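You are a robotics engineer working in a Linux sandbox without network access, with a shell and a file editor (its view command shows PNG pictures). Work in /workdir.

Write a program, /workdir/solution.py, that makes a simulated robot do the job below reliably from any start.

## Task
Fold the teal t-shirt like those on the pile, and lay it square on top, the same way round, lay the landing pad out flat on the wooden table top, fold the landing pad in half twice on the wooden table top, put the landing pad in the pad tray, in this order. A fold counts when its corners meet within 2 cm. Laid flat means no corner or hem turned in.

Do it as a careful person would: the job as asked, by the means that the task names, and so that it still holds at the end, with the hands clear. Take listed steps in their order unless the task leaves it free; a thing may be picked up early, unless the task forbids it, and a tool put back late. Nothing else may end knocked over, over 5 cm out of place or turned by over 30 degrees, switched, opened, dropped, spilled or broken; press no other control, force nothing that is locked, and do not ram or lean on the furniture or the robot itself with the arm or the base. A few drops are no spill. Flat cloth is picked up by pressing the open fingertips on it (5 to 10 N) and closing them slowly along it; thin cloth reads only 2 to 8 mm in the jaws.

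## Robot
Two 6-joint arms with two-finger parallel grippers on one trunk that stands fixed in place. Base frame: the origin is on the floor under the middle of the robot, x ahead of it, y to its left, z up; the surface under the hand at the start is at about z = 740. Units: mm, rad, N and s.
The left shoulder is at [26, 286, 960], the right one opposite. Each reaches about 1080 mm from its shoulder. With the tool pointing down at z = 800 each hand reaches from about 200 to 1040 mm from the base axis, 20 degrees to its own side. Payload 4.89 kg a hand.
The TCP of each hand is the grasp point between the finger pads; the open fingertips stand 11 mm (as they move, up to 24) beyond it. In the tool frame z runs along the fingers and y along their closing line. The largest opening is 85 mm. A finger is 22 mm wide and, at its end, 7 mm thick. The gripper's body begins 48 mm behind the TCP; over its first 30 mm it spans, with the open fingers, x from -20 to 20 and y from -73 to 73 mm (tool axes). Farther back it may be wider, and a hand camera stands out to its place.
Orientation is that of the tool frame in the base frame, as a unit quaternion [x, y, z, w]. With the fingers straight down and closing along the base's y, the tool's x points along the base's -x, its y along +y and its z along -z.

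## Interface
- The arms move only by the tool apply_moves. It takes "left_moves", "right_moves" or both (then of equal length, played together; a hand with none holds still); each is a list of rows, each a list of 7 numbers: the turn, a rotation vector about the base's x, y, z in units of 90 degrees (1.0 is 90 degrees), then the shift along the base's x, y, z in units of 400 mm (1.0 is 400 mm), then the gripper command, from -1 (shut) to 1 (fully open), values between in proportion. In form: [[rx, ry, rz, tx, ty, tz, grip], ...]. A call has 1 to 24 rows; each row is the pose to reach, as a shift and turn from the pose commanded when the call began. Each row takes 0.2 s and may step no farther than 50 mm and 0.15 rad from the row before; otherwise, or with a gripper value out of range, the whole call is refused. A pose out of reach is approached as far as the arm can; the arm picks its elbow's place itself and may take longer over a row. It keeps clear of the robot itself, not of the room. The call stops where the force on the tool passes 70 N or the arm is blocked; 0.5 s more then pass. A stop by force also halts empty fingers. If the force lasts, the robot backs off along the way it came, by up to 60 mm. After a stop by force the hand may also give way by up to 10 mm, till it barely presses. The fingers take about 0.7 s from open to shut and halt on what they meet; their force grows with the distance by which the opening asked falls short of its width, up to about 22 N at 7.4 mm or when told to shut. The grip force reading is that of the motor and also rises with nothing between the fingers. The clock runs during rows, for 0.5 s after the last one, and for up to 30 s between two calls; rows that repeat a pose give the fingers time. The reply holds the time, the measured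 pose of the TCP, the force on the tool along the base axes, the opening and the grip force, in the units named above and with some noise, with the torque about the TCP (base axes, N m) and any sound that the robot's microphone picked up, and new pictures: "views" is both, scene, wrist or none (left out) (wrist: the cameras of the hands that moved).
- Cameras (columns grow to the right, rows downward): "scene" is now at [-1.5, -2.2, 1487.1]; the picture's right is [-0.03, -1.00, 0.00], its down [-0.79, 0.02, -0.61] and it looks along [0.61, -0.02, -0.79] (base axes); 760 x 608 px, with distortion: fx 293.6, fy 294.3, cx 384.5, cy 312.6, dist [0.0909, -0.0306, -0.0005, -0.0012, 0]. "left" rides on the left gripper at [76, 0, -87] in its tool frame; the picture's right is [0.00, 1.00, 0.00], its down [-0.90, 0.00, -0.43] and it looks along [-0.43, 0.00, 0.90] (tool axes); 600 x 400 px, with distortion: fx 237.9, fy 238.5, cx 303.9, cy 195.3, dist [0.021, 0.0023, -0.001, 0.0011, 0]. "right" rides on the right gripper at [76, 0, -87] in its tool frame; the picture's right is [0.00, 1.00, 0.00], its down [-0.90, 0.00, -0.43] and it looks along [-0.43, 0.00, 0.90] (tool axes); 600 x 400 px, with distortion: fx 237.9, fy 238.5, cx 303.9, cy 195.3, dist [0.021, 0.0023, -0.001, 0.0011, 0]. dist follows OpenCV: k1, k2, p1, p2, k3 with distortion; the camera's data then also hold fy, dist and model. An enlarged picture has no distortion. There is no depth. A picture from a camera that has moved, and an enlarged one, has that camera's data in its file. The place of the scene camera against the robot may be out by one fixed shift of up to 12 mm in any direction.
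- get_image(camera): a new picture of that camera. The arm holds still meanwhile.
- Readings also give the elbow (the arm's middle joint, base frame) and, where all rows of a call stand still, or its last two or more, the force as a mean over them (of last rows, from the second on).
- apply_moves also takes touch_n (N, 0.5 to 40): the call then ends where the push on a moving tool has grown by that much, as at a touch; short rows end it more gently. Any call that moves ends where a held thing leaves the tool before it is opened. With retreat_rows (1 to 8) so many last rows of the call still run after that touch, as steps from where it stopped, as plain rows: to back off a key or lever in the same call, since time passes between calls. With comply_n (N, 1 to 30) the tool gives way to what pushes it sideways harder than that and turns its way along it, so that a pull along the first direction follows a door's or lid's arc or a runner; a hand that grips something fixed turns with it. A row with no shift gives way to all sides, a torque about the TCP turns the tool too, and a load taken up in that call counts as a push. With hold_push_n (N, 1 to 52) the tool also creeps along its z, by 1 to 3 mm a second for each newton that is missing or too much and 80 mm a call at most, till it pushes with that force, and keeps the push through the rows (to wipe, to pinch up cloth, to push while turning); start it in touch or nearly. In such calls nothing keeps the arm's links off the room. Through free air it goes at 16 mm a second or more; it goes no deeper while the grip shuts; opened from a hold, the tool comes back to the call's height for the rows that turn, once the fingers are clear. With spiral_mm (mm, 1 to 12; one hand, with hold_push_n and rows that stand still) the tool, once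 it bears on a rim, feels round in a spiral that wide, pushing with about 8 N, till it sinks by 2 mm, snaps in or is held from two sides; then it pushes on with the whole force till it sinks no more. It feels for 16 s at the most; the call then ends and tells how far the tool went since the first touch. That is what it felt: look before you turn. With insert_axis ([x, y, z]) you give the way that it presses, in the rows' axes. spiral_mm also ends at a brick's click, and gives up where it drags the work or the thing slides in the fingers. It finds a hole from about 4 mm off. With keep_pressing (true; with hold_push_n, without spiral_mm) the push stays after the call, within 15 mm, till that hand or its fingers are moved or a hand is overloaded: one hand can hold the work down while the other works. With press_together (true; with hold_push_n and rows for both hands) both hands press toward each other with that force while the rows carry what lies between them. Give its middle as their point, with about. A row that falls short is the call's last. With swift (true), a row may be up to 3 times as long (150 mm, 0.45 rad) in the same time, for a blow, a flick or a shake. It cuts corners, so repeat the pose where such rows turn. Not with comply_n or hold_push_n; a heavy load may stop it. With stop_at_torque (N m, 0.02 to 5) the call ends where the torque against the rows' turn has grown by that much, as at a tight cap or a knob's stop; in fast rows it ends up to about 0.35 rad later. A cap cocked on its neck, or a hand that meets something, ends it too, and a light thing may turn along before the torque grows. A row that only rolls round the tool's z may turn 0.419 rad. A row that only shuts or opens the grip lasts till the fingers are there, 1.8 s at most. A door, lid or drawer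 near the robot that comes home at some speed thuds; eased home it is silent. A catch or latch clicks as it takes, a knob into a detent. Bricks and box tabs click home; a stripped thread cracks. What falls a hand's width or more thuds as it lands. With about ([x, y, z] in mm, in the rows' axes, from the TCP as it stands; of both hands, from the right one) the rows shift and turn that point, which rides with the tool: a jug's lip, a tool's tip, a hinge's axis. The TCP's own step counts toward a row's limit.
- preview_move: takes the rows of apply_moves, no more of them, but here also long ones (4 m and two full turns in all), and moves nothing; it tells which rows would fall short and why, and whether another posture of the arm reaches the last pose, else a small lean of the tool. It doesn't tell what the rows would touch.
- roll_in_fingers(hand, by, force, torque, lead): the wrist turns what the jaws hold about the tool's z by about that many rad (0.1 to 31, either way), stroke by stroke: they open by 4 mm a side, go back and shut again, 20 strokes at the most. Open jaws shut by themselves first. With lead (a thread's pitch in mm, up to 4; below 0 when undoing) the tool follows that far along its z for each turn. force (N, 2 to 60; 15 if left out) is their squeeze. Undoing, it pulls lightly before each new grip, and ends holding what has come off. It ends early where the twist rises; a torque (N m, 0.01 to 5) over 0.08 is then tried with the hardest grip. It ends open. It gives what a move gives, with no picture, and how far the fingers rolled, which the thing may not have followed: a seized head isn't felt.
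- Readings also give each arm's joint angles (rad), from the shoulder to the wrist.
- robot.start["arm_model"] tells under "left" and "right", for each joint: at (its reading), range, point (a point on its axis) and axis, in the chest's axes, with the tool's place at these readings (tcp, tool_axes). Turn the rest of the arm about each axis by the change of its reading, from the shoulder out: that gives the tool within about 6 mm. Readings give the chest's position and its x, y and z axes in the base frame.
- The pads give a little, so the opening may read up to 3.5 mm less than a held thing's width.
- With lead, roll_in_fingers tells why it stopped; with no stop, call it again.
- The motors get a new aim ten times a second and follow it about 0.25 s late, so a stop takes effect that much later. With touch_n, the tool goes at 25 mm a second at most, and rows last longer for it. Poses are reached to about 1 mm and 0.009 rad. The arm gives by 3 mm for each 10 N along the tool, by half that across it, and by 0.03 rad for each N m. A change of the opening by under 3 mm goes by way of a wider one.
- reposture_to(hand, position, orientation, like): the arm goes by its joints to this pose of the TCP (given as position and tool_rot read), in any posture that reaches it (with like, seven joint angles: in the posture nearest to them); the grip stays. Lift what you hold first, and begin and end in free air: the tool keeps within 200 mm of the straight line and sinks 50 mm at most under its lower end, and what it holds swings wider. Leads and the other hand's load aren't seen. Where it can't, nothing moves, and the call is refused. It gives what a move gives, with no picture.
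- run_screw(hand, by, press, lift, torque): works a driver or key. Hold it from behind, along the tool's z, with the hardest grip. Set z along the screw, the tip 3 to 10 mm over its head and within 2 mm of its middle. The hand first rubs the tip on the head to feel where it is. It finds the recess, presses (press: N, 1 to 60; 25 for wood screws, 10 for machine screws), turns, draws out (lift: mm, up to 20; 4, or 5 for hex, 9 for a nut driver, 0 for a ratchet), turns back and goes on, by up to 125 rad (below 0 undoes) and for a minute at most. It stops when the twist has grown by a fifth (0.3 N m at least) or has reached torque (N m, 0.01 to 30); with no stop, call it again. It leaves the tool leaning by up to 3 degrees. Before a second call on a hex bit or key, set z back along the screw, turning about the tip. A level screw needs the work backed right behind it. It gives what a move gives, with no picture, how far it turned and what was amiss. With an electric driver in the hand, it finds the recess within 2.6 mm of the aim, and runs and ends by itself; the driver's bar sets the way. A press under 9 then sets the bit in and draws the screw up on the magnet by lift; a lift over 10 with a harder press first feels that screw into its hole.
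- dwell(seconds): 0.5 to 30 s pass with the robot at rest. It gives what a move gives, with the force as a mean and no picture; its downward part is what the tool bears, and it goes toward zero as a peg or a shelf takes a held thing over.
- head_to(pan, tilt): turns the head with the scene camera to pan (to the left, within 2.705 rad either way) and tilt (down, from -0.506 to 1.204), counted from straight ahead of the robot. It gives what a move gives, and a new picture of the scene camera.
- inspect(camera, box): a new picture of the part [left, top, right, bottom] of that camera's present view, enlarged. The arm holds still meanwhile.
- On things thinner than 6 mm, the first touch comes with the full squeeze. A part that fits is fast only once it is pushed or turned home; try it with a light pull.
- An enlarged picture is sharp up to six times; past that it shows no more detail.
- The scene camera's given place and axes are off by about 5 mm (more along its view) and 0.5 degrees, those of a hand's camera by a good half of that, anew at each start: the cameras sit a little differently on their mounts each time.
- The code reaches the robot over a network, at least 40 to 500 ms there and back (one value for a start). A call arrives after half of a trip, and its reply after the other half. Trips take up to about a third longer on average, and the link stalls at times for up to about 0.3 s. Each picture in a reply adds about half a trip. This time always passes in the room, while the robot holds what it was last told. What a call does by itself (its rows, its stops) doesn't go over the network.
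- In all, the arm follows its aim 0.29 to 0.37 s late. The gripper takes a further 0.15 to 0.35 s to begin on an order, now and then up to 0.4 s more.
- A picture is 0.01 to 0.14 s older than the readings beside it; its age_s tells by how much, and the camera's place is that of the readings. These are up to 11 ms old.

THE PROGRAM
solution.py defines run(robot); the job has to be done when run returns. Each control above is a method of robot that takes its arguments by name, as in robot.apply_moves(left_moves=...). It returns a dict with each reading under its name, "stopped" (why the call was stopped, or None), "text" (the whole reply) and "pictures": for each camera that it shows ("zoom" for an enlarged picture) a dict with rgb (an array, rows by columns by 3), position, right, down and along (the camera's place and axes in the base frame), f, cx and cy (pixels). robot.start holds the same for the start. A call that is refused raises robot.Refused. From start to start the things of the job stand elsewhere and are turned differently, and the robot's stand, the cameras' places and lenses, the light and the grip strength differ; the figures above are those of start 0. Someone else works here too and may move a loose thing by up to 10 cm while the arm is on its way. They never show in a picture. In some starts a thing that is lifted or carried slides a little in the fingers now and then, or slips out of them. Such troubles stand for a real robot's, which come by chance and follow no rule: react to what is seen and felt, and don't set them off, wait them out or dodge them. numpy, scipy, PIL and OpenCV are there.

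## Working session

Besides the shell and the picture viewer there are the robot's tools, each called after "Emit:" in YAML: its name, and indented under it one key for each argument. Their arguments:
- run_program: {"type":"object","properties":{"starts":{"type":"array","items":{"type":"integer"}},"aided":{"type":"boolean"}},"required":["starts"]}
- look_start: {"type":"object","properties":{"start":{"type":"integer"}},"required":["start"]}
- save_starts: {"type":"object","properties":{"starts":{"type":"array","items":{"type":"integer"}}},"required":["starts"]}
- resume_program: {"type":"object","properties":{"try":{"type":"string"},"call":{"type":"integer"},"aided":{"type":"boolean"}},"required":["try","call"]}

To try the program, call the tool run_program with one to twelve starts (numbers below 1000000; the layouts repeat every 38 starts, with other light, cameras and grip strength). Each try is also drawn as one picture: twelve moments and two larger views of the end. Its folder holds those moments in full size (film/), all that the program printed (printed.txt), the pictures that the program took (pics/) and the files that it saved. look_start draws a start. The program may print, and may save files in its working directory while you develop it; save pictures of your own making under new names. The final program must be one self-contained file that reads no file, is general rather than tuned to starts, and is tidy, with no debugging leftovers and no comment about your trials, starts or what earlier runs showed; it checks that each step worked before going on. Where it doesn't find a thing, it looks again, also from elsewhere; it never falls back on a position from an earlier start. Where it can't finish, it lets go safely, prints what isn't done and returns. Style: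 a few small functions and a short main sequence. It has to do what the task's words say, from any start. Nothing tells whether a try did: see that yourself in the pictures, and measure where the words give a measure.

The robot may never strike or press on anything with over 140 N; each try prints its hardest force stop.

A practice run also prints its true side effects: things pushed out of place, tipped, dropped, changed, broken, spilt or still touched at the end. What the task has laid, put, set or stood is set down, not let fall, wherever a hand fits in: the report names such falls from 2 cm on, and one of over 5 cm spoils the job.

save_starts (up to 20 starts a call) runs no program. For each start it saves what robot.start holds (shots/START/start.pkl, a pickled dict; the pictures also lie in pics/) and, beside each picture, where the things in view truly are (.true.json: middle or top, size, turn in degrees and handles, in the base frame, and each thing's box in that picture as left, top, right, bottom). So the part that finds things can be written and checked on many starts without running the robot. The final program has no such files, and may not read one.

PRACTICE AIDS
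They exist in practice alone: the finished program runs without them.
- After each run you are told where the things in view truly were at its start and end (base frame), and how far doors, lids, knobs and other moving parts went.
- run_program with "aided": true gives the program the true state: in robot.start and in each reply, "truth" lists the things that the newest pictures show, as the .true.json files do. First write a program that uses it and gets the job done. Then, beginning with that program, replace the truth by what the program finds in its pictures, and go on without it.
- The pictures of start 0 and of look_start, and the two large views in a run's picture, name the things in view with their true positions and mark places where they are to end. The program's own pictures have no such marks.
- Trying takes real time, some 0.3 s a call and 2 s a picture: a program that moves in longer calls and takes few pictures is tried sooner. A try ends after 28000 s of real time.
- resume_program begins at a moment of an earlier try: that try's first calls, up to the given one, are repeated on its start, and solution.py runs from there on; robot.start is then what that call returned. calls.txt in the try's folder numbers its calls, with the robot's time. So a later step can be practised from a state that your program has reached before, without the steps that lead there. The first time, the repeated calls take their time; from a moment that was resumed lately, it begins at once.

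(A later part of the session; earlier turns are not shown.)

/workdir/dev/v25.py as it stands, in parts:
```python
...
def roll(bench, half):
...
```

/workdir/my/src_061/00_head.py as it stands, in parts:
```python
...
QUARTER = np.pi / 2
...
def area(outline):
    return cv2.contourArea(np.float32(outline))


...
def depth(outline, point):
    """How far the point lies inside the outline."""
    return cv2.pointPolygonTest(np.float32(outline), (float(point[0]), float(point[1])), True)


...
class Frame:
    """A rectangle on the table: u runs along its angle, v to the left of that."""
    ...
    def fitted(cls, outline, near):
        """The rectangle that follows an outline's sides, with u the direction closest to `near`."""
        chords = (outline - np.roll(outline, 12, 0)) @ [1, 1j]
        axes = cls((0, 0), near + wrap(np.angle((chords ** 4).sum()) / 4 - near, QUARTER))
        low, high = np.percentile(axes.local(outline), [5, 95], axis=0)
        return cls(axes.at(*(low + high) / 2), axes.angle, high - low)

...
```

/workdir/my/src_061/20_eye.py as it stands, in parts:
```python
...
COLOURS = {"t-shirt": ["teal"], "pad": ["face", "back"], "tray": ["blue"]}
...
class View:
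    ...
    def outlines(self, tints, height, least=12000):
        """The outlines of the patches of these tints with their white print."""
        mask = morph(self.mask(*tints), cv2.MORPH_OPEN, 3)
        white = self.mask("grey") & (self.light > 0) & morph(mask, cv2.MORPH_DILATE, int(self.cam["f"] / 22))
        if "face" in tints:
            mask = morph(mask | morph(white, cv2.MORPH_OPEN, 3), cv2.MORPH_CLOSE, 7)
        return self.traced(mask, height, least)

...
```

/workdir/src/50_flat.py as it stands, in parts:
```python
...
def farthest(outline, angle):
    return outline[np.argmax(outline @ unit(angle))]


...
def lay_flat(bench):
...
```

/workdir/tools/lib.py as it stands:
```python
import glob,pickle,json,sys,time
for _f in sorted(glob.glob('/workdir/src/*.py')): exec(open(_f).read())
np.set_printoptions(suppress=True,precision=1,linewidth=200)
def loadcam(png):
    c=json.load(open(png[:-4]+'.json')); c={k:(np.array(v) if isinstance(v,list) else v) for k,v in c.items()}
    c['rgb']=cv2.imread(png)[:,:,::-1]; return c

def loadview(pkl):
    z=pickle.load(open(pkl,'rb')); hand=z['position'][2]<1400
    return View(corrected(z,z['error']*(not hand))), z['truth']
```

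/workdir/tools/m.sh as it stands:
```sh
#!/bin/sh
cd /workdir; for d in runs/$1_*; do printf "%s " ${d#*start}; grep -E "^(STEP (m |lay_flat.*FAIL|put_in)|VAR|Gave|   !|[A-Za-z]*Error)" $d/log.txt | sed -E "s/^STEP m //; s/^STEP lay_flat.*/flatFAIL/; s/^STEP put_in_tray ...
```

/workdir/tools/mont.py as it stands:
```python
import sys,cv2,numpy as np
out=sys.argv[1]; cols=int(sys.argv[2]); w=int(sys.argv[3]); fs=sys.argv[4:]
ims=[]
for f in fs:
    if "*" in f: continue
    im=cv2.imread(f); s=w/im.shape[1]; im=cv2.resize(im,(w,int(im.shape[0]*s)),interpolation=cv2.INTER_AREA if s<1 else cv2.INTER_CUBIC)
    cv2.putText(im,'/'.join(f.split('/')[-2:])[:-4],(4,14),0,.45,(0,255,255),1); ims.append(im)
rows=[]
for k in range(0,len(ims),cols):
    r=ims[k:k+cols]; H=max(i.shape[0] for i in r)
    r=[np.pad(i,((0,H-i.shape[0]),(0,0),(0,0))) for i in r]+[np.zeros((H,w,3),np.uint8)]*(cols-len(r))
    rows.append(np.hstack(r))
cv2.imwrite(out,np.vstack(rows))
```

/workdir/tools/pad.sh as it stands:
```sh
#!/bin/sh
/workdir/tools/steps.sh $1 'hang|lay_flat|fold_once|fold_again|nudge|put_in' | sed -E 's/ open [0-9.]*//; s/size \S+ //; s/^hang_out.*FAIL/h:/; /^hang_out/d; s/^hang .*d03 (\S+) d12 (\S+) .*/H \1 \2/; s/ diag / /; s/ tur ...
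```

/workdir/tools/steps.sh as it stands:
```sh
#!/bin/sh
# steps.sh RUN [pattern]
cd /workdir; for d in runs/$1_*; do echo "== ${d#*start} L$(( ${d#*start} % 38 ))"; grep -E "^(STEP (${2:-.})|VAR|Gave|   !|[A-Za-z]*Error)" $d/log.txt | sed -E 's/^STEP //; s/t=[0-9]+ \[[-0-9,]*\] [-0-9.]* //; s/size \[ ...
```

Emit:
run_program:
  starts: [83,78,79,80,116,117,118,140,89,84,85,114]
  aided: true

```text
start 83: the program ran to its end; ended at 223 s after 105 calls; force stops 0; side effects: none; picture: runs/064_start83/film.png
truly, at the start (base frame, mm): teal t-shirt middle [556.0, -200.0, 742.0], its own corners (two of the hem, then the upper outer ends) [[325.0, -33.0, 742.0], [325.0, -366.0, 742.0], [671.0, -452.0, 743.0], [671.0, 52.0, 743.0]], the middle of its top edge [759.0, -200.0, 742.0], 100% lying open; landing pad middle [432.0, 218.0, 739.0], its own corners [[259.0, 431.0, 727.0], [267.0, 52.0, 686.0], [598.0, 13.0, 749.0], [631.0, 393.0, 741.0]], 99% lying open; wooden table top top [655.0, -200.0, 740.0], turned -90.0 degrees; pad tray top [787.0, 396.0, 744.0], turned 6.0 degrees; pad tray middle [787.0, 396.0, 757.0], turned 6.0 degrees
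truly, at the end (base frame, mm): teal t-shirt middle [497.0, -826.0, 773.0], its own corners (two of the hem, then the upper outer ends) [[436.0, -824.0, 741.0], [412.0, -867.0, 742.0], [480.0, -896.0, 741.0], [496.0, -785.0, 741.0]], the middle of its top edge [540.0, -818.0, 746.0], 20% lying open; landing pad middle [802.0, 395.0, 749.0], its own corners [[722.0, 294.0, 750.0], [726.0, 295.0, 745.0], [715.0, 299.0, 746.0], [733.0, 297.0, 748.0]], 26% lying open; wooden table top top [655.0, -200.0, 740.0], turned -90.0 degrees; pad tray top [788.0, 396.0, 744.0], turned 6.0 degrees; folded teal t-shirt middle [495.0, -605.0, 771.0], turned -89.0 degrees; folded teal t-shirt middle [505.0, -601.0, 750.0], turned -91.0 degrees; pad tray middle [788.0, 396.0, 757.0], turned 6.0 degrees

start 78: the program ran to its end; ended at 226 s after 99 calls; force stops 0; side effects: none; picture: runs/064_start78/film.png
truly, at the start (base frame, mm): teal t-shirt middle [506.0, -150.0, 742.0], its own corners (two of the hem, then the upper outer ends) [[275.0, 17.0, 742.0], [275.0, -317.0, 742.0], [621.0, -402.0, 743.0], [621.0, 102.0, 743.0]], the middle of its top edge [709.0, -150.0, 742.0], 100% lying open; landing pad middle [399.0, 246.0, 740.0], its own corners [[210.0, 445.0, 731.0], [207.0, 63.0, 728.0], [581.0, 54.0, 747.0], [586.0, 435.0, 741.0]], 100% lying open; wooden table top top [605.0, -150.0, 740.0], turned -90.0 degrees; pad tray top [803.0, 288.0, 744.0], turned -163.0 degrees; pad tray middle [803.0, 288.0, 757.0], turned -163.0 degrees; folded teal t-shirt middle [445.0, -555.0, 771.0], turned -89.0 degrees; folded teal t-shirt middle [455.0, -551.0, 750.0], turned -91.0 degrees
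truly, at the end (base frame, mm): teal t-shirt middle [446.0, -775.0, 774.0], its own corners (two of the hem, then the upper outer ends) [[377.0, -761.0, 742.0], [368.0, -846.0, 742.0], [435.0, -858.0, 741.0], [434.0, -753.0, 741.0]], the middle of its top edge [498.0, -719.0, 745.0], 20% lying open; landing pad middle [809.0, 301.0, 748.0], its own corners [[730.0, 198.0, 751.0], [731.0, 201.0, 745.0], [721.0, 207.0, 746.0], [724.0, 215.0, 748.0]], 27% lying open; wooden table top top [605.0, -150.0, 740.0], turned -90.0 degrees; pad tray top [803.0, 288.0, 744.0], turned -163.0 degrees; folded teal t-shirt middle [445.0, -555.0, 771.0], turned -89.0 degrees; folded teal t-shirt middle [455.0, -551.0, 750.0], turned -91.0 degrees

start 79: the program ran to its end; ended at 206 s after 96 calls; force stops 0; side effects: none; picture: runs/064_start79/film.png
truly, at the start (base frame, mm): teal t-shirt middle [606.0, -150.0, 742.0], its own corners (two of the hem, then the upper outer ends) [[375.0, 17.0, 742.0], [375.0, -316.0, 742.0], [721.0, -402.0, 743.0], [721.0, 102.0, 743.0]], the middle of its top edge [809.0, -150.0, 742.0], 100% lying open; landing pad middle [483.0, 261.0, 739.0], its own corners [[313.0, 435.0, 686.0], [313.0, 56.0, 731.0], [686.0, 92.0, 748.0], [644.0, 471.0, 741.0]], 100% lying open; wooden table top top [705.0, -150.0, 740.0], turned -90.0 degrees; pad tray top [868.0, 253.0, 744.0], turned 1.0 degrees; pad tray middle [868.0, 253.0, 757.0], turned 1.0 degrees; folded teal t-shirt middle [545.0, -555.0, 771.0], turned -89.0 degrees; folded teal t-shirt middle [555.0, -551.0, 750.0], turned -91.0 degrees
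truly, at the end (base frame, mm): teal t-shirt middle [542.0, -779.0, 777.0], its own corners (two of the hem, then the upper outer ends) [[469.0, -771.0, 741.0], [460.0, -851.0, 742.0], [546.0, -870.0, 741.0], [538.0, -765.0, 741.0]], the middle of its top edge [561.0, -718.0, 742.0], 19% lying open; landing pad middle [888.0, 255.0, 752.0], its own corners [[802.0, 154.0, 750.0], [823.0, 157.0, 745.0], [808.0, 160.0, 746.0], [808.0, 164.0, 748.0]], 25% lying open; wooden table top top [705.0, -150.0, 740.0], turned -90.0 degrees; pad tray top [868.0, 253.0, 744.0], turned 1.0 degrees; folded teal t-shirt middle [545.0, -555.0, 771.0], turned -89.0 degrees; folded teal t-shirt middle [555.0, -551.0, 750.0], turned -91.0 degrees

start 80: the program ran to its end; ended at 240 s after 125 calls; force stops 0; side effects: none; picture: runs/064_start80/film.png
truly, at the start (base frame, mm): teal t-shirt middle [606.0, -300.0, 742.0], its own corners (two of the hem, then the upper outer ends) [[375.0, -133.0, 742.0], [375.0, -466.0, 742.0], [721.0, -552.0, 743.0], [721.0, -47.0, 742.0]], the middle of its top edge [809.0, -300.0, 742.0], 100% lying open; landing pad middle [531.0, 105.0, 741.0], its own corners [[324.0, 289.0, 741.0], [350.0, -92.0, 741.0], [727.0, -72.0, 746.0], [702.0, 308.0, 741.0]], 100% lying open; wooden table top top [705.0, -300.0, 740.0], turned -90.0 degrees; pad tray top [895.0, 173.0, 744.0], turned -64.0 degrees; pad tray middle [895.0, 173.0, 757.0], turned -64.0 degrees; folded teal t-shirt middle [545.0, -704.0, 771.0], turned -89.0 degrees; folded teal t-shirt middle [555.0, -700.0, 750.0], turned -91.0 degrees
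truly, at the end (base frame, mm): teal t-shirt middle [543.0, -939.0, 778.0], its own corners (two of the hem, then the upper outer ends) [[482.0, -899.0, 741.0], [466.0, -1000.0, 742.0], [543.0, -1015.0, 741.0], [539.0, -876.0, 741.0]], the middle of its top edge [580.0, -971.0, 746.0], 17% lying open; landing pad middle [908.0, 171.0, 749.0], its own corners [[855.0, 63.0, 751.0], [862.0, 55.0, 745.0], [845.0, 51.0, 745.0], [855.0, 66.0, 748.0]], 28% lying open; wooden table top top [705.0, -300.0, 740.0], turned -90.0 degrees; pad tray top [895.0, 173.0, 744.0], turned -64.0 degrees; folded teal t-shirt middle [545.0, -704.0, 771.0], turned -89.0 degrees; folded teal t-shirt middle [555.0, -700.0, 750.0], turned -91.0 degrees

start 116: the program ran to its end; ended at 205 s after 96 calls; force stops 0; side effects: none; picture: runs/064_start116/film.png
truly, at the start (base frame, mm): teal t-shirt middle [506.0, -150.0, 742.0], its own corners (two of the hem, then the upper outer ends) [[275.0, 17.0, 742.0], [275.0, -317.0, 742.0], [621.0, -402.0, 743.0], [621.0, 102.0, 743.0]], the middle of its top edge [709.0, -150.0, 742.0], 100% lying open; landing pad middle [399.0, 246.0, 740.0], its own corners [[210.0, 445.0, 731.0], [207.0, 63.0, 728.0], [581.0, 54.0, 747.0], [586.0, 435.0, 741.0]], 100% lying open; wooden table top top [605.0, -150.0, 740.0], turned -90.0 degrees; pad tray top [803.0, 288.0, 744.0], turned -163.0 degrees; pad tray middle [803.0, 288.0, 757.0], turned -163.0 degrees
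truly, at the end (base frame, mm): teal t-shirt middle [450.0, -780.0, 777.0], its own corners (two of the hem, then the upper outer ends) [[387.0, -773.0, 741.0], [348.0, -840.0, 742.0], [452.0, -862.0, 741.0], [436.0, -704.0, 741.0]], the middle of its top edge [551.0, -818.0, 749.0], 19% lying open; landing pad middle [811.0, 290.0, 748.0], its own corners [[749.0, 182.0, 751.0], [737.0, 185.0, 745.0], [725.0, 187.0, 746.0], [745.0, 192.0, 748.0]], 28% lying open; wooden table top top [605.0, -150.0, 740.0], turned -90.0 degrees; pad tray top [803.0, 288.0, 744.0], turned -163.0 degrees; folded teal t-shirt middle [445.0, -555.0, 771.0], turned -89.0 degrees; folded teal t-shirt middle [455.0, -551.0, 750.0], turned -91.0 degrees

start 117: the program ran to its end; ended at 182 s after 98 calls; force stops 0; side effects: none; picture: runs/064_start117/film.png
truly, at the start (base frame, mm): teal t-shirt middle [606.0, -150.0, 742.0], its own corners (two of the hem, then the upper outer ends) [[375.0, 17.0, 742.0], [375.0, -316.0, 742.0], [721.0, -402.0, 743.0], [721.0, 102.0, 743.0]], the middle of its top edge [809.0, -150.0, 742.0], 100% lying open; landing pad middle [483.0, 261.0, 739.0], its own corners [[313.0, 435.0, 686.0], [313.0, 56.0, 731.0], [686.0, 92.0, 748.0], [644.0, 471.0, 741.0]], 100% lying open; wooden table top top [705.0, -150.0, 740.0], turned -90.0 degrees; pad tray top [868.0, 253.0, 744.0], turned 1.0 degrees; pad tray middle [868.0, 253.0, 757.0], turned 1.0 degrees; folded teal t-shirt middle [545.0, -555.0, 771.0], turned -89.0 degrees; folded teal t-shirt middle [555.0, -551.0, 750.0], turned -91.0 degrees
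truly, at the end (base frame, mm): teal t-shirt middle [550.0, -766.0, 776.0], its own corners (two of the hem, then the upper outer ends) [[513.0, -817.0, 741.0], [485.0, -836.0, 742.0], [556.0, -835.0, 741.0], [516.0, -747.0, 741.0]], the middle of its top edge [637.0, -803.0, 748.0], 19% lying open; landing pad middle [885.0, 247.0, 750.0], its own corners [[795.0, 152.0, 750.0], [799.0, 152.0, 745.0], [797.0, 156.0, 746.0], [794.0, 166.0, 748.0]], 25% lying open; wooden table top top [705.0, -150.0, 740.0], turned -90.0 degrees; pad tray top [868.0, 253.0, 744.0], turned 1.0 degrees; folded teal t-shirt middle [545.0, -555.0, 771.0], turned -89.0 degrees; folded teal t-shirt middle [555.0, -551.0, 750.0], turned -91.0 degrees

start 118: the program ran to its end; ended at 182 s after 98 calls; force stops 0; side effects: none; picture: runs/064_start118/film.png
truly, at the start (base frame, mm): teal t-shirt middle [606.0, -300.0, 742.0], its own corners (two of the hem, then the upper outer ends) [[375.0, -133.0, 742.0], [375.0, -467.0, 742.0], [721.0, -552.0, 743.0], [721.0, -48.0, 742.0]], the middle of its top edge [809.0, -300.0, 742.0], 100% lying open; landing pad middle [531.0, 105.0, 741.0], its own corners [[324.0, 289.0, 741.0], [350.0, -92.0, 741.0], [727.0, -73.0, 746.0], [702.0, 308.0, 741.0]], 100% lying open; wooden table top top [705.0, -300.0, 740.0], turned -90.0 degrees; pad tray top [895.0, 173.0, 744.0], turned -64.0 degrees; pad tray middle [895.0, 173.0, 757.0], turned -64.0 degrees
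truly, at the end (base frame, mm): teal t-shirt middle [548.0, -926.0, 769.0], its own corners (two of the hem, then the upper outer ends) [[467.0, -920.0, 741.0], [492.0, -1013.0, 741.0], [538.0, -992.0, 741.0], [547.0, -873.0, 741.0]], the middle of its top edge [641.0, -959.0, 741.0], 21% lying open; landing pad middle [916.0, 173.0, 749.0], its own corners [[871.0, 53.0, 750.0], [878.0, 53.0, 745.0], [867.0, 54.0, 746.0], [869.0, 62.0, 748.0]], 27% lying open; wooden table top top [705.0, -300.0, 740.0], turned -90.0 degrees; pad tray top [895.0, 173.0, 744.0], turned -64.0 degrees; folded teal t-shirt middle [545.0, -705.0, 771.0], turned -89.0 degrees; folded teal t-shirt middle [555.0, -701.0, 750.0], turned -91.0 degrees

start 140: the program ran to its end; ended at 181 s after 98 calls; force stops 0; side effects: none; picture: runs/064_start140/film.png
truly, at the start (base frame, mm): teal t-shirt middle [656.0, -150.0, 742.0], its own corners (two of the hem, then the upper outer ends) [[425.0, 17.0, 742.0], [425.0, -316.0, 742.0], [771.0, -402.0, 743.0], [771.0, 102.0, 743.0]], the middle of its top edge [859.0, -150.0, 742.0], 100% lying open; landing pad middle [526.0, 272.0, 737.0], its own corners [[388.0, 513.0, 741.0], [364.0, 145.0, 656.0], [652.0, 39.0, 741.0], [752.0, 408.0, 741.0]], 98% lying open; wooden table top top [755.0, -150.0, 740.0], turned -90.0 degrees; pad tray top [966.0, 351.0, 744.0], turned 84.0 degrees; pad tray middle [966.0, 351.0, 757.0], turned 84.0 degrees
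truly, at the end (base frame, mm): teal t-shirt middle [593.0, -764.0, 766.0], its own corners (two of the hem, then the upper outer ends) [[537.0, -786.0, 742.0], [494.0, -849.0, 742.0], [593.0, -855.0, 741.0], [590.0, -742.0, 741.0]], the middle of its top edge [686.0, -820.0, 749.0], 24% lying open; landing pad middle [977.0, 345.0, 751.0], its own corners [[886.0, 250.0, 752.0], [908.0, 250.0, 745.0], [892.0, 256.0, 746.0], [887.0, 265.0, 749.0]], 24% lying open; wooden table top top [755.0, -150.0, 740.0], turned -90.0 degrees; pad tray top [966.0, 351.0, 744.0], turned 84.0 degrees; folded teal t-shirt middle [595.0, -555.0, 771.0], turned -89.0 degrees; folded teal t-shirt middle [605.0, -551.0, 750.0], turned -91.0 degrees

start 89: the program ran to its end; ended at 197 s after 98 calls; force stops 0; side effects: none; picture: runs/064_start89/film.png
truly, at the start (base frame, mm): teal t-shirt middle [656.0, -150.0, 742.0], its own corners (two of the hem, then the upper outer ends) [[425.0, 17.0, 742.0], [425.0, -316.0, 742.0], [771.0, -402.0, 743.0], [771.0, 102.0, 743.0]], the middle of its top edge [859.0, -150.0, 742.0], 100% lying open; landing pad middle [537.0, 264.0, 739.0], its own corners [[363.0, 434.0, 687.0], [367.0, 57.0, 738.0], [742.0, 98.0, 748.0], [695.0, 477.0, 741.0]], 100% lying open; wooden table top top [755.0, -150.0, 740.0], turned -90.0 degrees; pad tray top [918.0, 357.0, 744.0], turned -106.0 degrees; folded teal t-shirt middle [595.0, -555.0, 771.0], turned -89.0 degrees; folded teal t-shirt middle [605.0, -551.0, 750.0], turned -91.0 degrees
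truly, at the end (base frame, mm): teal t-shirt middle [603.0, -791.0, 769.0], its own corners (two of the hem, then the upper outer ends) [[552.0, -760.0, 742.0], [543.0, -790.0, 741.0], [600.0, -822.0, 741.0], [573.0, -727.0, 741.0]], the middle of its top edge [678.0, -821.0, 745.0], 21% lying open; landing pad middle [926.0, 350.0, 752.0], its own corners [[818.0, 273.0, 750.0], [841.0, 271.0, 745.0], [824.0, 279.0, 746.0], [823.0, 286.0, 747.0]], 24% lying open; wooden table top top [755.0, -150.0, 740.0], turned -90.0 degrees; pad tray top [918.0, 357.0, 744.0], turned -105.0 degrees; folded teal t-shirt middle [595.0, -555.0, 771.0], turned -89.0 degrees; folded teal t-shirt middle [605.0, -551.0, 750.0], turned -91.0 degrees

start 84: the program ran to its end; ended at 233 s after 115 calls; force stops 1, the hardest at 70 N; side effects: none; picture: runs/064_start84/film.png
truly, at the start (base frame, mm): teal t-shirt middle [506.0, -250.0, 742.0], its own corners (two of the hem, then the upper outer ends) [[275.0, -83.0, 742.0], [275.0, -416.0, 742.0], [621.0, -502.0, 743.0], [621.0, 2.0, 743.0]], the middle of its top edge [709.0, -250.0, 742.0], 100% lying open; landing pad middle [379.0, 159.0, 738.0], its own corners [[212.0, 336.0, 685.0], [209.0, -44.0, 726.0], [580.0, -13.0, 748.0], [543.0, 367.0, 741.0]], 98% lying open; wooden table top top [605.0, -250.0, 740.0], turned -90.0 degrees; pad tray top [732.0, 375.0, 744.0], turned -18.0 degrees; pad tray middle [732.0, 375.0, 757.0], turned -18.0 degrees
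truly, at the end (base frame, mm): teal t-shirt middle [454.0, -883.0, 775.0], its own corners (two of the hem, then the upper outer ends) [[394.0, -863.0, 742.0], [361.0, -926.0, 741.0], [433.0, -925.0, 741.0], [458.0, -815.0, 741.0]], the middle of its top edge [508.0, -873.0, 742.0], 19% lying open; landing pad middle [747.0, 367.0, 749.0], its own corners [[632.0, 311.0, 750.0], [642.0, 299.0, 745.0], [633.0, 308.0, 746.0], [635.0, 320.0, 748.0]], 26% lying open; wooden table top top [605.0, -250.0, 740.0], turned -90.0 degrees; pad tray top [732.0, 375.0, 744.0], turned -18.0 degrees; folded teal t-shirt middle [445.0, -655.0, 771.0], turned -89.0 degrees; folded teal t-shirt middle [455.0, -651.0, 750.0], turned -91.0 degrees; pad tray middle [732.0, 375.0, 757.0], turned -18.0 degrees

start 85: the program ran to its end; ended at 260 s after 132 calls; force stops 0; side effects: landing pad is still touched; picture: runs/064_start85/film.png
truly, at the start (base frame, mm): teal t-shirt middle [556.0, -200.0, 742.0], its own corners (two of the hem, then the upper outer ends) [[325.0, -33.0, 742.0], [325.0, -367.0, 742.0], [671.0, -452.0, 743.0], [671.0, 52.0, 743.0]], the middle of its top edge [759.0, -200.0, 742.0], 100% lying open; landing pad middle [457.0, 218.0, 740.0], its own corners [[319.0, 458.0, 741.0], [259.0, 90.0, 690.0], [587.0, -12.0, 747.0], [684.0, 356.0, 741.0]], 100% lying open; wooden table top top [655.0, -200.0, 740.0], turned -90.0 degrees; pad tray top [830.0, 377.0, 744.0], turned 174.0 degrees; pad tray middle [830.0, 377.0, 757.0], turned 174.0 degrees
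truly, at the end (base frame, mm): teal t-shirt middle [493.0, -817.0, 772.0], its own corners (two of the hem, then the upper outer ends) [[433.0, -852.0, 742.0], [427.0, -889.0, 741.0], [494.0, -892.0, 741.0], [471.0, -773.0, 741.0]], the middle of its top edge [551.0, -892.0, 745.0], 21% lying open; landing pad middle [510.0, -87.0, 745.0], its own corners [[552.0, -212.0, 744.0], [563.0, -191.0, 741.0], [553.0, -203.0, 741.0], [548.0, -203.0, 743.0]], 25% lying open; wooden table top top [655.0, -200.0, 740.0], turned -90.0 degrees; pad tray top [830.0, 377.0, 744.0], turned 174.0 degrees; folded teal t-shirt middle [495.0, -605.0, 771.0], turned -89.0 degrees; folded teal t-shirt middle [505.0, -601.0, 750.0], turned -91.0 degrees

start 114: the program ran to its end; ended at 213 s after 97 calls; force stops 0; side effects: none; picture: runs/064_start114/film.png
truly, at the start (base frame, mm): teal t-shirt middle [606.0, -300.0, 742.0], its own corners (two of the hem, then the upper outer ends) [[375.0, -133.0, 742.0], [375.0, -466.0, 742.0], [721.0, -552.0, 743.0], [721.0, -47.0, 743.0]], the middle of its top edge [809.0, -300.0, 742.0], 100% lying open; landing pad middle [520.0, 118.0, 741.0], its own corners [[302.0, 285.0, 731.0], [355.0, -93.0, 741.0], [729.0, -44.0, 744.0], [675.0, 334.0, 741.0]], 100% lying open; wooden table top top [705.0, -300.0, 740.0], turned -90.0 degrees; pad tray top [910.0, 336.0, 744.0], turned -171.0 degrees; folded teal t-shirt middle [545.0, -704.0, 771.0], turned -89.0 degrees
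truly, at the end (base frame, mm): teal t-shirt middle [543.0, -925.0, 776.0], its own corners (two of the hem, then the upper outer ends) [[490.0, -929.0, 741.0], [467.0, -967.0, 742.0], [549.0, -989.0, 741.0], [525.0, -885.0, 741.0]], the middle of its top edge [647.0, -872.0, 745.0], 19% lying open; landing pad middle [928.0, 335.0, 749.0], its own corners [[857.0, 225.0, 751.0], [865.0, 229.0, 745.0], [852.0, 231.0, 746.0], [848.0, 242.0, 748.0]], 26% lying open; wooden table top top [705.0, -300.0, 740.0], turned -90.0 degrees; pad tray top [910.0, 336.0, 744.0], turned -171.0 degrees; folded teal t-shirt middle [545.0, -704.0, 771.0], turned -89.0 degrees; folded teal t-shirt middle [555.0, -700.0, 750.0], turned -91.0 degrees
```

```bash
cd /workdir && tools/m.sh 064; tools/steps.sh 064 'hang|lay_flat' | sed -E 's/size \S+ //; s/ open.{5}//; s/ turn \S+//; /VAR/d; s/ diag \S+//' | tr '\n' ' ' | sed 's/==/\n/g'
```

```text
114 [(184,0),(181,-5),(180,-12)];r (-12,4 -16,12 -37,14) 40 z39;r (-12,4 -15,12 -36,14) 39 z39;r (-12,4 -15,12 -33,14) 36 z39;free (-12,4 -15,12 -32,13) 35 z34;t (-12,4 -15,13 -11,-5) 20 z34;TRAY (-13,4 -15,16 -9,-3) max 22 ok;turn-0.9;
116 [(180,0),(180,-7),(180,-14)];r (-13,2 0,-2 -23,-1) 23 z39;r (-13,2 0,1 -23,2) 23 z38;r (-13,2 -1,3 -20,6) 21 z39;free (-13,2 -1,3 -20,5) 21 z35;t (-13,2 1,2 -8,-4) 15 z34;TRAY (-11,6 10,4 11,-6) max 25 ok;turn-0.8;
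117 [(182,0),(182,-8),(182,-16)];r (-10,4 -14,5 -35,6) 36 z38;r (-10,4 -15,8 -34,10) 35 z38;r (-10,4 -14,12 -30,12) 33 z39;free (-10,4 -14,11 -30,11) 32 z28;t (-10,4 -14,11 -14,-3) 18 z28;TRAY (-2,4 -5,14 -4,0) max 15 ok;turn-1.0;
118 [(181,7),(181,-4),(181,-13)];r (-12,4 -4,3 -31,5) 31 z38;r (-12,3 -3,5 -28,8) 30 z39;r (-12,4 -4,9 -24,10) 26 z38;free (-12,3 -4,9 -24,10) 26 z34;t (-12,3 -5,9 -15,3) 16 z32;TRAY (-9,6 -4,12 -6,3) max 13 ok;turn-0.6;
140 [(184,0),(181,-5),(180,-12)];r (-14,4 -18,8 -41,10) 42 z37;r (-14,4 -18,8 -39,11) 40 z39;r (-14,4 -18,10 -36,11) 37 z38;free (-14,4 -18,10 -36,11) 37 z33;t (-14,4 -18,10 -17,-7) 20 z34;TRAY (-17,4 -22,13 -22,-2) max 26 ok;turn-1.2;
78 [(182,0),(182,-8),(182,-16)];r (-12,4 -12,5 -32,6) 33 z38;r (-12,4 -12,9 -31,11) 33 z39;r (-12,4 -12,12 -30,15) 33 z39;free (-12,4 -12,12 -29,14) 32 z38;t (-12,4 -12,12 -12,-2) 17 z36;TRAY (-8,9 -2,15 -2,-3) max 18 ok;turn-0.8;
79 [(181,7),(181,-4),(181,-13)];r (-13,4 -13,0 -34,1) 34 z38;r (-13,4 -13,4 -32,7) 33 z38;r (-13,4 -12,6 -31,9) 33 z39;free (-13,4 -12,6 -32,8) 33 z32;t (-13,4 -12,6 -20,-2) 20 z33;TRAY (-15,3 -15,7 -21,-3) max 22 ok;turn-1.1;
80 [(184,0),(181,-5),(180,-12)];flatFAIL;r (-17,1 -14,4 -31,11) 33 z58;r (-17,1 -14,4 -31,11) 33 z53;r (-17,1 -13,5 -30,13) 33 z51;free (-17,1 -13,5 -30,13) 33 z51;t (-17,0 -13,5 -25,9) 26 z49;TRAY (-17,4 -1,13 -3,10) max 18 ok;turn-0.6;
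83 [(180,0),(180,-7),(180,-14)];r (-16,2 -8,-1 -31,0) 31 z45;r (-16,2 -9,1 -31,2) 31 z42;r (-16,2 -8,2 -29,6) 30 z42;free (-16,2 -8,2 -30,5) 31 z42;t (-16,2 0,0 -15,-5) 16 z38;TRAY (-11,5 7,1 -4,-1) max 18 ok;turn-1.0;
84 [(182,0),(182,-8),(182,-16)];   ! call 36 stopped in row 1 (right hand):the force on the tool passed its limit at 70 N (the readings are from after the stop); the commanded pose i;r (-13,2 -13,5 -30,7) 30 z39;r (-12,1 -13,8 -28,10) 30 z39;r (-12,1 -12,10 -27,12) 30 z39;free (-12,1 -12,10 -27,12) 30 z37;t (-12,1 -12,10 -13,1) 16 z37;TRAY (-11,6 -13,18 -13,8) max 22 ok;turn-1.4;
85 [(181,7),(181,-4),(181,-13)];flatFAIL;r (-16,5 -17,2 -39,4) 39 z39;r (-15,5 -17,7 -37,8) 38 z39;r (-15,5 -18,10 -36,11) 37 z39;free (-15,5 -17,9 -35,10) 37 z27;t (-16,4 -18,8 -24,0) 24 z27;TRAY (-9,-13 -14,-14 -9,-22) max 24 FAIL budget;Gave up budget;
89 [(180,0),(180,-7),(180,-14)];r (-14,4 -14,1 -33,1) 33 z38;r (-14,4 -14,4 -32,4) 32 z39;r (-14,4 -13,8 -30,9) 31 z39;free (-13,3 -13,8 -30,7) 31 z26;t (-14,4 -14,7 -13,-8) 16 z26;TRAY (-18,3 -21,10 -23,-4) max 24 ok;turn-1.3;
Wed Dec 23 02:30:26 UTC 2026

 114 L0 hang_out sides [375,379,379,376] top 6 lay_flat sides [377,380,378,379] top 4 
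 116 L2 hang_out sides [377,381,378,381] top 4 lay_flat sides [378,381,378,380] top 4 
 117 L3 hang_out sides [378,382,377,378] top 5 lay_flat sides [378,382,377,378] top 3 
 118 L4 hang_out sides [374,379,377,373] top 7 lay_flat sides [377,379,378,380] top 4 
 140 L26 hang_out sides [377,382,375,378] top 4 lay_flat sides [378,382,376,379] top 4 
 78 L2 hang_out sides [377,381,378,379] top 5 lay_flat sides [377,382,378,380] top 5 
 79 L3 hang_out sides [378,382,377,378] top 4 lay_flat sides [378,383,378,378] top 3 
 80 L4 hang_out sides [333,376,377,380] top 36 lay_flat sides [359,381,378,380] top 25 FAIL the pad does not lie flat hang_out sides [373,379,375,376] top 6 lay_flat sides [373,379,375,376] top 6 
 83 L7 hang_out sides [347,378,377,380] top 19 FAIL the pad's corners were not free hang_out sides [375,381,373,379] top 6 lay_flat sides [375,381,374,380] top 5 
 84 L8 hang_out sides [357,379,377,379] top 18 FAIL the pad's corners were not free hang_out sides [371,380,378,378] top 9 FAIL the pad's corners were not free    ! call 36 stopped in row 1 (right hand): the force on the tool passed its limit at 70 N hang_out sides [374,379,377,378] top 5 lay_flat sides [376,380,377,378] top 5 
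 85 L9 hang_out sides [337,381,377,380] top 21 FAIL the pad's corners were not free hang_out sides [374,341,375,352] top 35 lay_flat sides [377,374,376,356] top 16 FAIL the pad does not lie flat hang_out sides [376,376,373,376] top 7 lay_flat sides [375,375,374,378] top 7 Gave up budget 
 89 L13 hang_out sides [379,383,377,380] top 4 lay_flat sides [379,383,377,380] top 4 
```

```bash
cd /workdir; cat > tools/tow.py <<'E'
import re,glob,sys,numpy as np
for d in sorted(sum([glob.glob(f'/workdir/runs/{r}_*') for r in sys.argv[1:]],[])):
    L=open(d+'/log.txt').read()
    if 'STEP put_in_tray' not in L: continue
    a=L.index('BEGIN put_in_tray'); seg=L[a:L.index('STEP put_in_tray')]
    tray=float(re.search(r'STEP put_in_tray t=\d+ \S+ (\S+)',L).group(1))
    laid=float(re.findall(r'STEP fold_once t=\d+ \S+ (\S+)',L[:a])[-1])
    c=np.array(eval(re.findall(r'TRUE land (\S+)',L[:a])[-1])[0]); out=[]; n=None
    def rel(c,ang):
        R=np.array([[np.cos(ang),np.sin(ang)],[-np.sin(ang),np.cos(ang)]]); return ' '.join('%d,%d'%tuple(np.round(x)) for x in (c[[2,3,0],:2]-c[1,:2])@R.T)
    lines=seg.split('\n')
    for i,l in enumerate(lines):
        m=re.search(r'#\d+ t=\d+ w=\d+ l (\S+) F(\S+) o(\S+)',l)
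        if not m: continue
        if 'hold' in l: n=0; out.append('('+rel(c,laid)+')')
        for x in lines[i+1:i+3]:
            if '#' in x: break
            if 'TRUE land' in x: c=np.array(eval(x.split()[2])[0])
        if n is None: continue
        n+=1
        if n>=2 and float(m.group(3))<25: out.append('o%s(%s)z%d'%(m.group(3),rel(c,laid if n==2 else tray),c[1,2]-740))
    print(d[14:17],d[23:],'%.1f'%(tray-laid),' '.join(out),'END',rel(c,tray))
E
python3 tools/tow.py 063 064; python3 tools/mont.py /tmp/m.png 4 460 $(for k in 116 80 83 78 89 140 79 114; do ls runs/064_start$k/*put_in_tray.png; done)
```

```text
063 114 -0.9 (-9,1 -8,-6 -40,-7) o4.4(-9,0 -7,-6 -39,-9)z1 o3.5(-9,-1 -7,-6 -40,-15)z1 o3.5(-7,4 -8,-1 -12,-28)z5 o0.0(-7,4 -8,-1 -12,-28)z5 END -7,4 -8,-1 -12,-28
063 116 -0.8 (-9,1 -8,-2 -12,-10) o3.7(-11,1 -9,-3 -13,-11)z1 o3.1(-11,-2 -9,1 -13,-7)z1 o3.1(-3,5 -3,8 -3,-1)z5 o0.0(-3,5 -3,8 -3,-1)z5 END -3,5 -3,8 -3,-1
063 117 -1.1 (-14,1 -15,-6 -24,-13) o3.9(-15,1 -15,-7 -24,-14)z1 o3.9(-15,-2 -14,-9 -21,-18)z1 o3.9(-13,4 -15,-3 -15,-17)z5 o0.1(-13,4 -15,-3 -15,-17)z5 END -13,4 -15,-3 -15,-17
063 118 -0.6 (-11,3 -8,-1 -27,-11) o6.7(-12,3 -9,-2 -26,-12)z1 o4.3(-10,7 -9,2 -30,-2)z1 o4.3(-12,7 -16,4 -28,-5)z5 o0.0(-12,7 -16,4 -28,-5)z5 END -12,7 -16,4 -28,-5
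063 140 -1.2 (-15,0 -16,-9 -25,-14) o5.7(-14,-2 -14,-4 -23,-8)z1 o3.9(-15,-4 -14,-4 -22,-11)z1 o3.9(-14,-3 -13,-2 -22,-8)z1 o4.4(-10,4 -9,5 -15,-1)z5 o0.0(-10,4 -9,5 -15,-1)z5 END -10,4 -9,5 -15,-1
063 76 -0.9 (-11,1 -10,-7 -11,-17) o3.7(-10,0 -10,-7 -11,-16)z1 o3.7(-10,0 -11,0 -11,-9)z1 o3.7(-7,2 -7,3 -7,-7)z5 o0.1(-7,2 -7,3 -7,-7)z5 END -7,2 -7,3 -7,-7
063 78 -0.8 (-12,1 -15,0 -23,-7) o3.4(-13,2 -16,0 -23,-8)z1 o3.4(-13,0 -15,3 -22,-6)z1 o3.4(-5,3 -8,7 -13,-1)z5 o0.0(-5,3 -8,7 -13,-1)z5 END -5,3 -8,7 -13,-1
063 79 -1.1 (-13,4 -11,-1 -7,-18) o3.5(-14,4 -12,-1 -8,-17)z1 o3.5(-14,0 -11,-3 -4,-17)z1 o3.5(-15,6 -14,5 -8,-14)z5 o0.2(-15,6 -14,5 -8,-14)z5 END -15,6 -14,5 -8,-14
063 80 -0.6 (-18,6 -15,-8 -31,-10) o5.0(-19,5 -14,-9 -30,-10)z1 o4.5(-17,9 -17,-5 -25,-3)z1 o4.5(-12,8 -13,-2 -13,-2)z5 o0.1(-12,8 -13,-2 -13,-2)z5 END -12,8 -13,-2 -13,-2
063 89 -1.3 (-11,3 -17,4 -12,-14) o3.8(-11,2 -18,3 -11,-15)z1 o3.8(-11,-3 -19,-1 -7,-16)z1 o3.8(-11,-1 -20,2 -9,-15)z1 o3.8(-17,6 -22,12 -15,-9)z5 o0.0(-17,6 -22,12 -15,-9)z5 END -17,6 -22,12 -15,-9
063 92 -0.8 (-14,1 -11,-8 -5,-26) o4.1(-14,0 -12,-8 -3,-26)z1 o3.6(-13,0 -12,-6 -1,-22)z1 o3.6(-4,4 -6,-1 2,-18)z5 o0.0(-4,4 -6,-1 2,-22)z5 END -4,4 -6,-1 2,-22
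063 98 -0.5 (-14,4 -14,-2 -17,-14) o3.5(-15,4 -14,1 -17,-9)z1 o3.5(-14,6 -14,9 -18,0)z1 o3.5(-6,9 -7,15 -8,2)z5 o0.0(-6,9 -7,15 -8,2)z5 END -6,9 -7,15 -8,2
064 114 -0.9 (-12,4 -15,13 -11,-5) o3.2(-13,3 -17,12 -13,-6)z1 o3.2(-13,0 -20,9 -12,-6)z1 o3.2(-13,4 -14,15 -9,-3)z5 o0.0(-13,4 -14,15 -9,-3)z5 END -13,4 -14,15 -9,-3
064 116 -0.8 (-13,2 1,2 -8,-4) o13.3(-13,2 1,2 -8,-4)z1 o3.4(-14,-1 -1,4 -9,-2)z1 o3.4(-11,6 10,4 10,-6)z5 o0.1(-11,6 10,4 10,-6)z5 END -11,6 10,4 10,-6
064 117 -1.1 (-10,4 -14,11 -14,-3) o3.3(-11,3 -16,10 -16,-3)z1 o3.3(-11,0 -18,8 -15,-4)z1 o3.3(-2,4 -5,14 -3,0)z5 o0.0(-2,4 -5,14 -3,0)z5 END -2,4 -5,14 -3,0
064 118 -0.6 (-12,3 -5,9 -15,3) o6.1(-13,2 -6,9 -16,4)z1 o3.8(-11,7 -3,12 -15,8)z1 o3.8(-9,6 -3,12 -6,3)z5 o0.0(-9,6 -3,12 -6,3)z5 END -9,6 -3,12 -6,3
064 140 -1.2 (-14,4 -18,10 -17,-7) o4.0(-14,3 -19,8 -18,-7)z1 o4.0(-14,-2 -21,3 -14,-10)z1 o4.0(-14,0 -22,5 -15,-9)z1 o4.0(-16,4 -22,14 -21,-1)z5 o0.0(-17,4 -23,13 -23,-2)z5 END -17,4 -23,13 -23,-2
064 78 -0.8 (-12,4 -12,12 -12,-2) o4.1(-13,3 -14,11 -13,-3)z1 o3.8(-13,2 -14,10 -13,-3)z1 o3.8(-7,8 -1,15 -2,-3)z5 o0.3(-7,8 -1,15 -2,-3)z5 END -7,8 -1,15 -2,-3
064 79 -1.1 (-13,4 -12,6 -20,-2) o3.9(-14,4 -13,4 -21,-3)z1 o3.3(-14,0 -14,4 -21,-5)z1 o3.3(-16,3 -15,7 -22,-3)z5 o0.0(-16,3 -15,7 -22,-3)z5 END -16,3 -15,7 -22,-3
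064 80 -0.6 (-17,0 -13,5 -25,9) o3.6(-17,-1 -13,4 -25,10)z1 o3.3(-17,2 -10,8 -18,14)z1 o3.3(-17,4 -2,13 -3,10)z5 o0.1(-17,4 -2,13 -3,10)z5 END -17,4 -2,13 -3,10
064 83 -1.0 (-16,2 0,0 -15,-5) o3.6(-16,0 -1,0 -15,-2)z1 o3.6(-16,-4 -1,0 -13,-7)z1 o3.6(-11,4 7,1 -3,-2)z5 o0.0(-11,4 7,1 -3,-2)z5 END -11,4 7,1 -3,-2
064 84 -1.4 (-12,1 -12,10 -13,1) o3.7(-12,1 -13,10 -13,0)z1 o3.2(-15,-4 -22,3 -20,-4)z1 o3.2(-15,0 -21,11 -23,2)z1 o3.2(-12,5 -15,18 -14,8)z5 o0.0(-12,5 -15,18 -14,8)z5 END -12,5 -15,18 -14,8
064 85 -1.2 (-16,4 -18,8 -24,0) END -9,-13 -14,-14 -9,-22
064 89 -1.3 (-14,4 -14,7 -13,-8) o4.7(-14,3 -15,6 -12,-9)z1 o4.2(-14,-6 -17,-2 -9,-13)z1 o4.2(-14,-5 -17,-1 -10,-12)z1 o4.2(-18,3 -21,10 -23,-4)z5 o0.0(-18,3 -21,10 -23,-4)z5 END -18,3 -21,10 -23,-4
```

View /tmp/m.png

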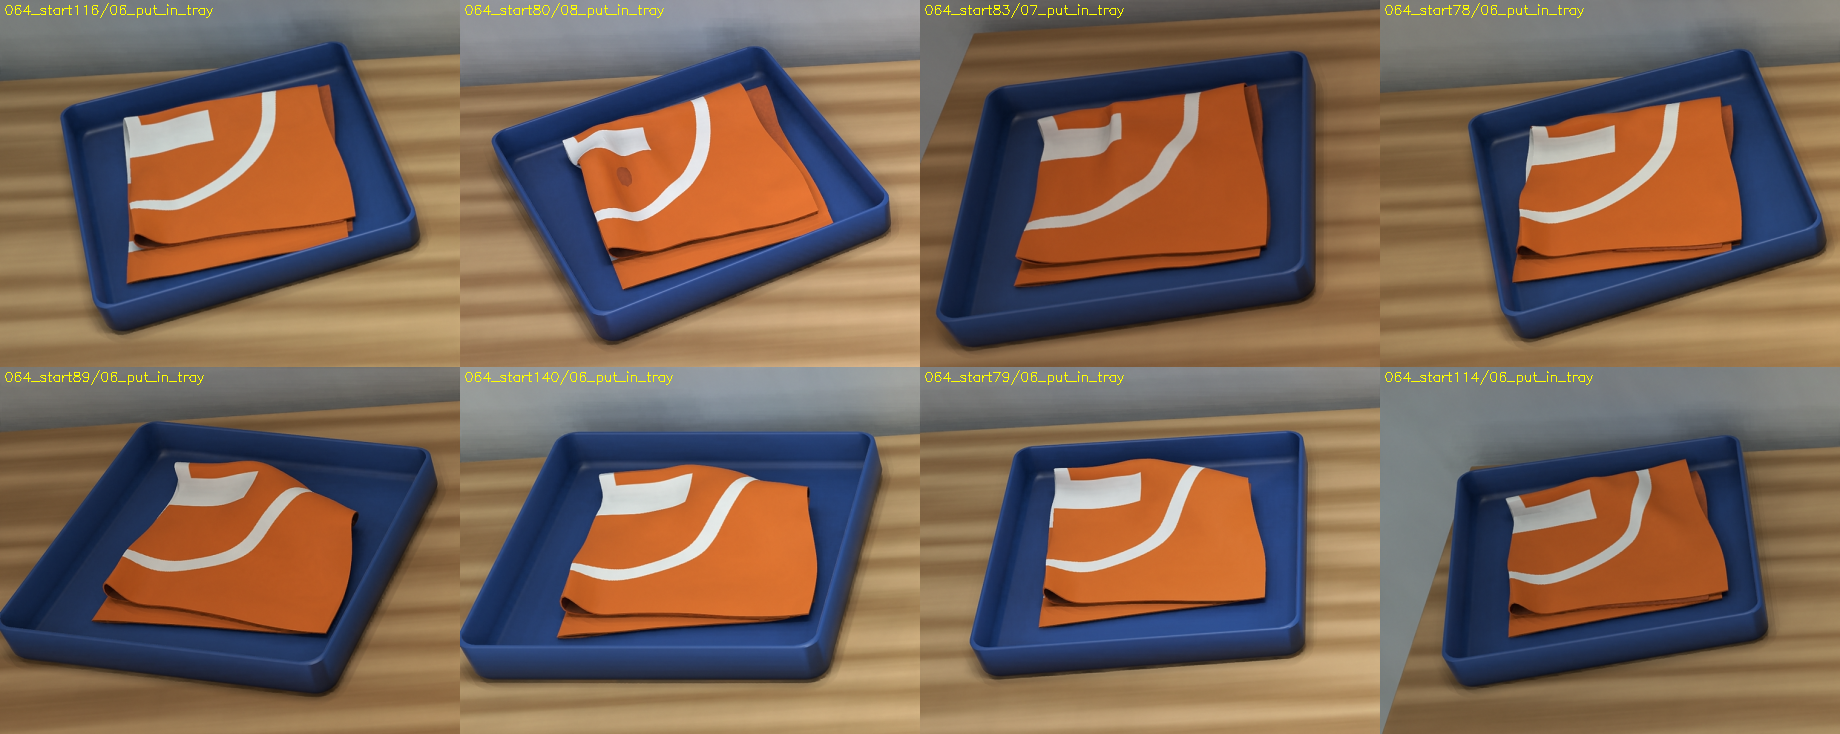

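```bash
cd /workdir; python3 - <<'E'
exec(open('/workdir/tools/lib.py').read())
import re
rows=[]
for f in sorted(glob.glob('runs/06[234]_*/*lay_flat.pkl')):
    v,t=loadview(f); o=v.outlines(COLOURS['pad'],2)[0]; fl=Frame.fitted(o,0)
    rim=Frame(fl.centre,fl.angle,(380,380)).rim(); c=np.array(t['landing pad']['own_corners'])[:,:2]
    s=np.linalg.norm(c-np.roll(c,1,0),axis=1); tips=np.array([farthest(o,fl.angle+(k+1.5)*QUARTER) for k in range(4)]); s2=np.linalg.norm(tips-np.roll(tips,1,0),axis=1)
    L=open(f.rsplit('/',1)[0]+'/log.txt').read(); last=f==sorted(glob.glob(f.rsplit('/',1)[0]+'/*lay_flat.pkl'))[-1]
    rows.append((s.sum(),f[5:8]+f[14:20],np.int32(s),np.int32(s2-s),'a%.3f d%d'%(area(o)/380**2,min(depth(o,p) for p in rim)),re.search(r'fold_once.*(pairs \S+ \S+)',L).group(1) if last else ''))
for r in sorted(rows,key=lambda r:r[0])[:30]: print(*r[1:])
E
```

```text
06281/03_ [367 369 335 356] [-3 -4 25 13] a0.945 d-15 
06376/02_ [344 379 377 357] [ 44  -9  -2 -42] a0.948 d-42 
06299/03_ [367 376 358 361] [-2 -2 15  2] a0.955 d-16 pairs [21,3] [9,-3]
06287/03_ [339 381 375 376] [-1 -4  0 -5] a0.923 d-27 
06485/03_ [377 373 375 355] [ 0  0 -2 -3] a0.956 d-23 
062105/03 [368 371 368 377] [-1 -4 -3 -4] a0.956 d-16 pairs [20,4] [13,-2]
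06290/03_ [364 373 373 377] [-3 -5  0 -2] a0.962 d-16 pairs [20,4] [13,1]
06277/03_ [366 375 374 377] [-3 -5 -2 -4] a0.962 d-15 pairs [15,2] [8,2]
06480/02_ [358 381 377 380] [ 1 -6  0 -4] a0.956 d-23 
06376/04_ [374 381 377 369] [  8 -11  -3  -3] a0.959 d-10 pairs [20,-1] [6,3]
06485/05_ [375 375 374 378] [ 0 -5 -2 -2] a0.976 d-11 pairs [13,3] [11,-2]
06480/04_ [373 379 375 376] [-3 -3 -4 -3] a0.979 d-11 pairs [13,9] [11,5]
06281/05_ [376 378 370 378] [ 0 -3 -1 -3] a0.976 d-9 pairs [17,2] [11,-5]
06276/02_ [374 380 377 378] [-3 -8 -2 -6] a0.964 d-11 pairs [20,2] [12,-1]
06483/03_ [375 381 373 379] [-3 -3 -2 -1] a0.981 d-11 pairs [19,3] [13,0]
06287/05_ [378 377 376 379] [-2 -4  0 -3] a0.978 d-9 pairs [15,12] [12,0]
063116/02 [376 379 378 378] [ 0 -2 -1 -1] a0.989 d-7 pairs [17,4] [9,0]
063140/02 [376 379 377 379] [-2 -4  0 -1] a0.984 d-8 pairs [14,3] [7,5]
06484/04_ [376 380 377 378] [ 0 -4  0 -2] a0.990 d-10 pairs [16,4] [10,0]
06389/02_ [378 382 377 373] [-3 -4  0 -5] a0.978 d-9 pairs [17,2] [8,0]
06398/03_ [376 380 377 379] [ 1 -4  2 -3] a0.990 d-7 pairs [16,8] [10,-2]
06289/02_ [375 380 378 379] [-2 -3  0 -4] a0.978 d-9 pairs [17,1] [9,-1]
062107/03 [376 381 378 379] [-2 -4 -1 -1] a0.984 d-7 pairs [18,3] [13,-2]
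064114/02 [377 380 378 379] [ 0 -3  0 -1] a0.988 d-7 pairs [15,4] [9,-1]
06392/03_ [378 380 376 380] [-4 -2 -2 -3] a0.982 d-10 pairs [12,2] [8,4]
064118/02 [377 379 378 380] [-2 -5  0 -1] a0.988 d-7 pairs [16,4] [10,-2]
062117/02 [377 380 378 380] [-1 -3  0 -1] a0.986 d-8 pairs [19,7] [10,-2]
064117/02 [378 382 377 378] [-1 -4  0 -1] a0.985 d-8 pairs [16,4] [8,-2]
063114/02 [377 381 378 379] [ 0 -3  0 -1] a0.993 d-7 pairs [14,1] [6,4]
063118/02 [376 382 377 378] [ 0 -5  1 -1] a0.992 d-7 pairs [16,4] [9,-3]
```

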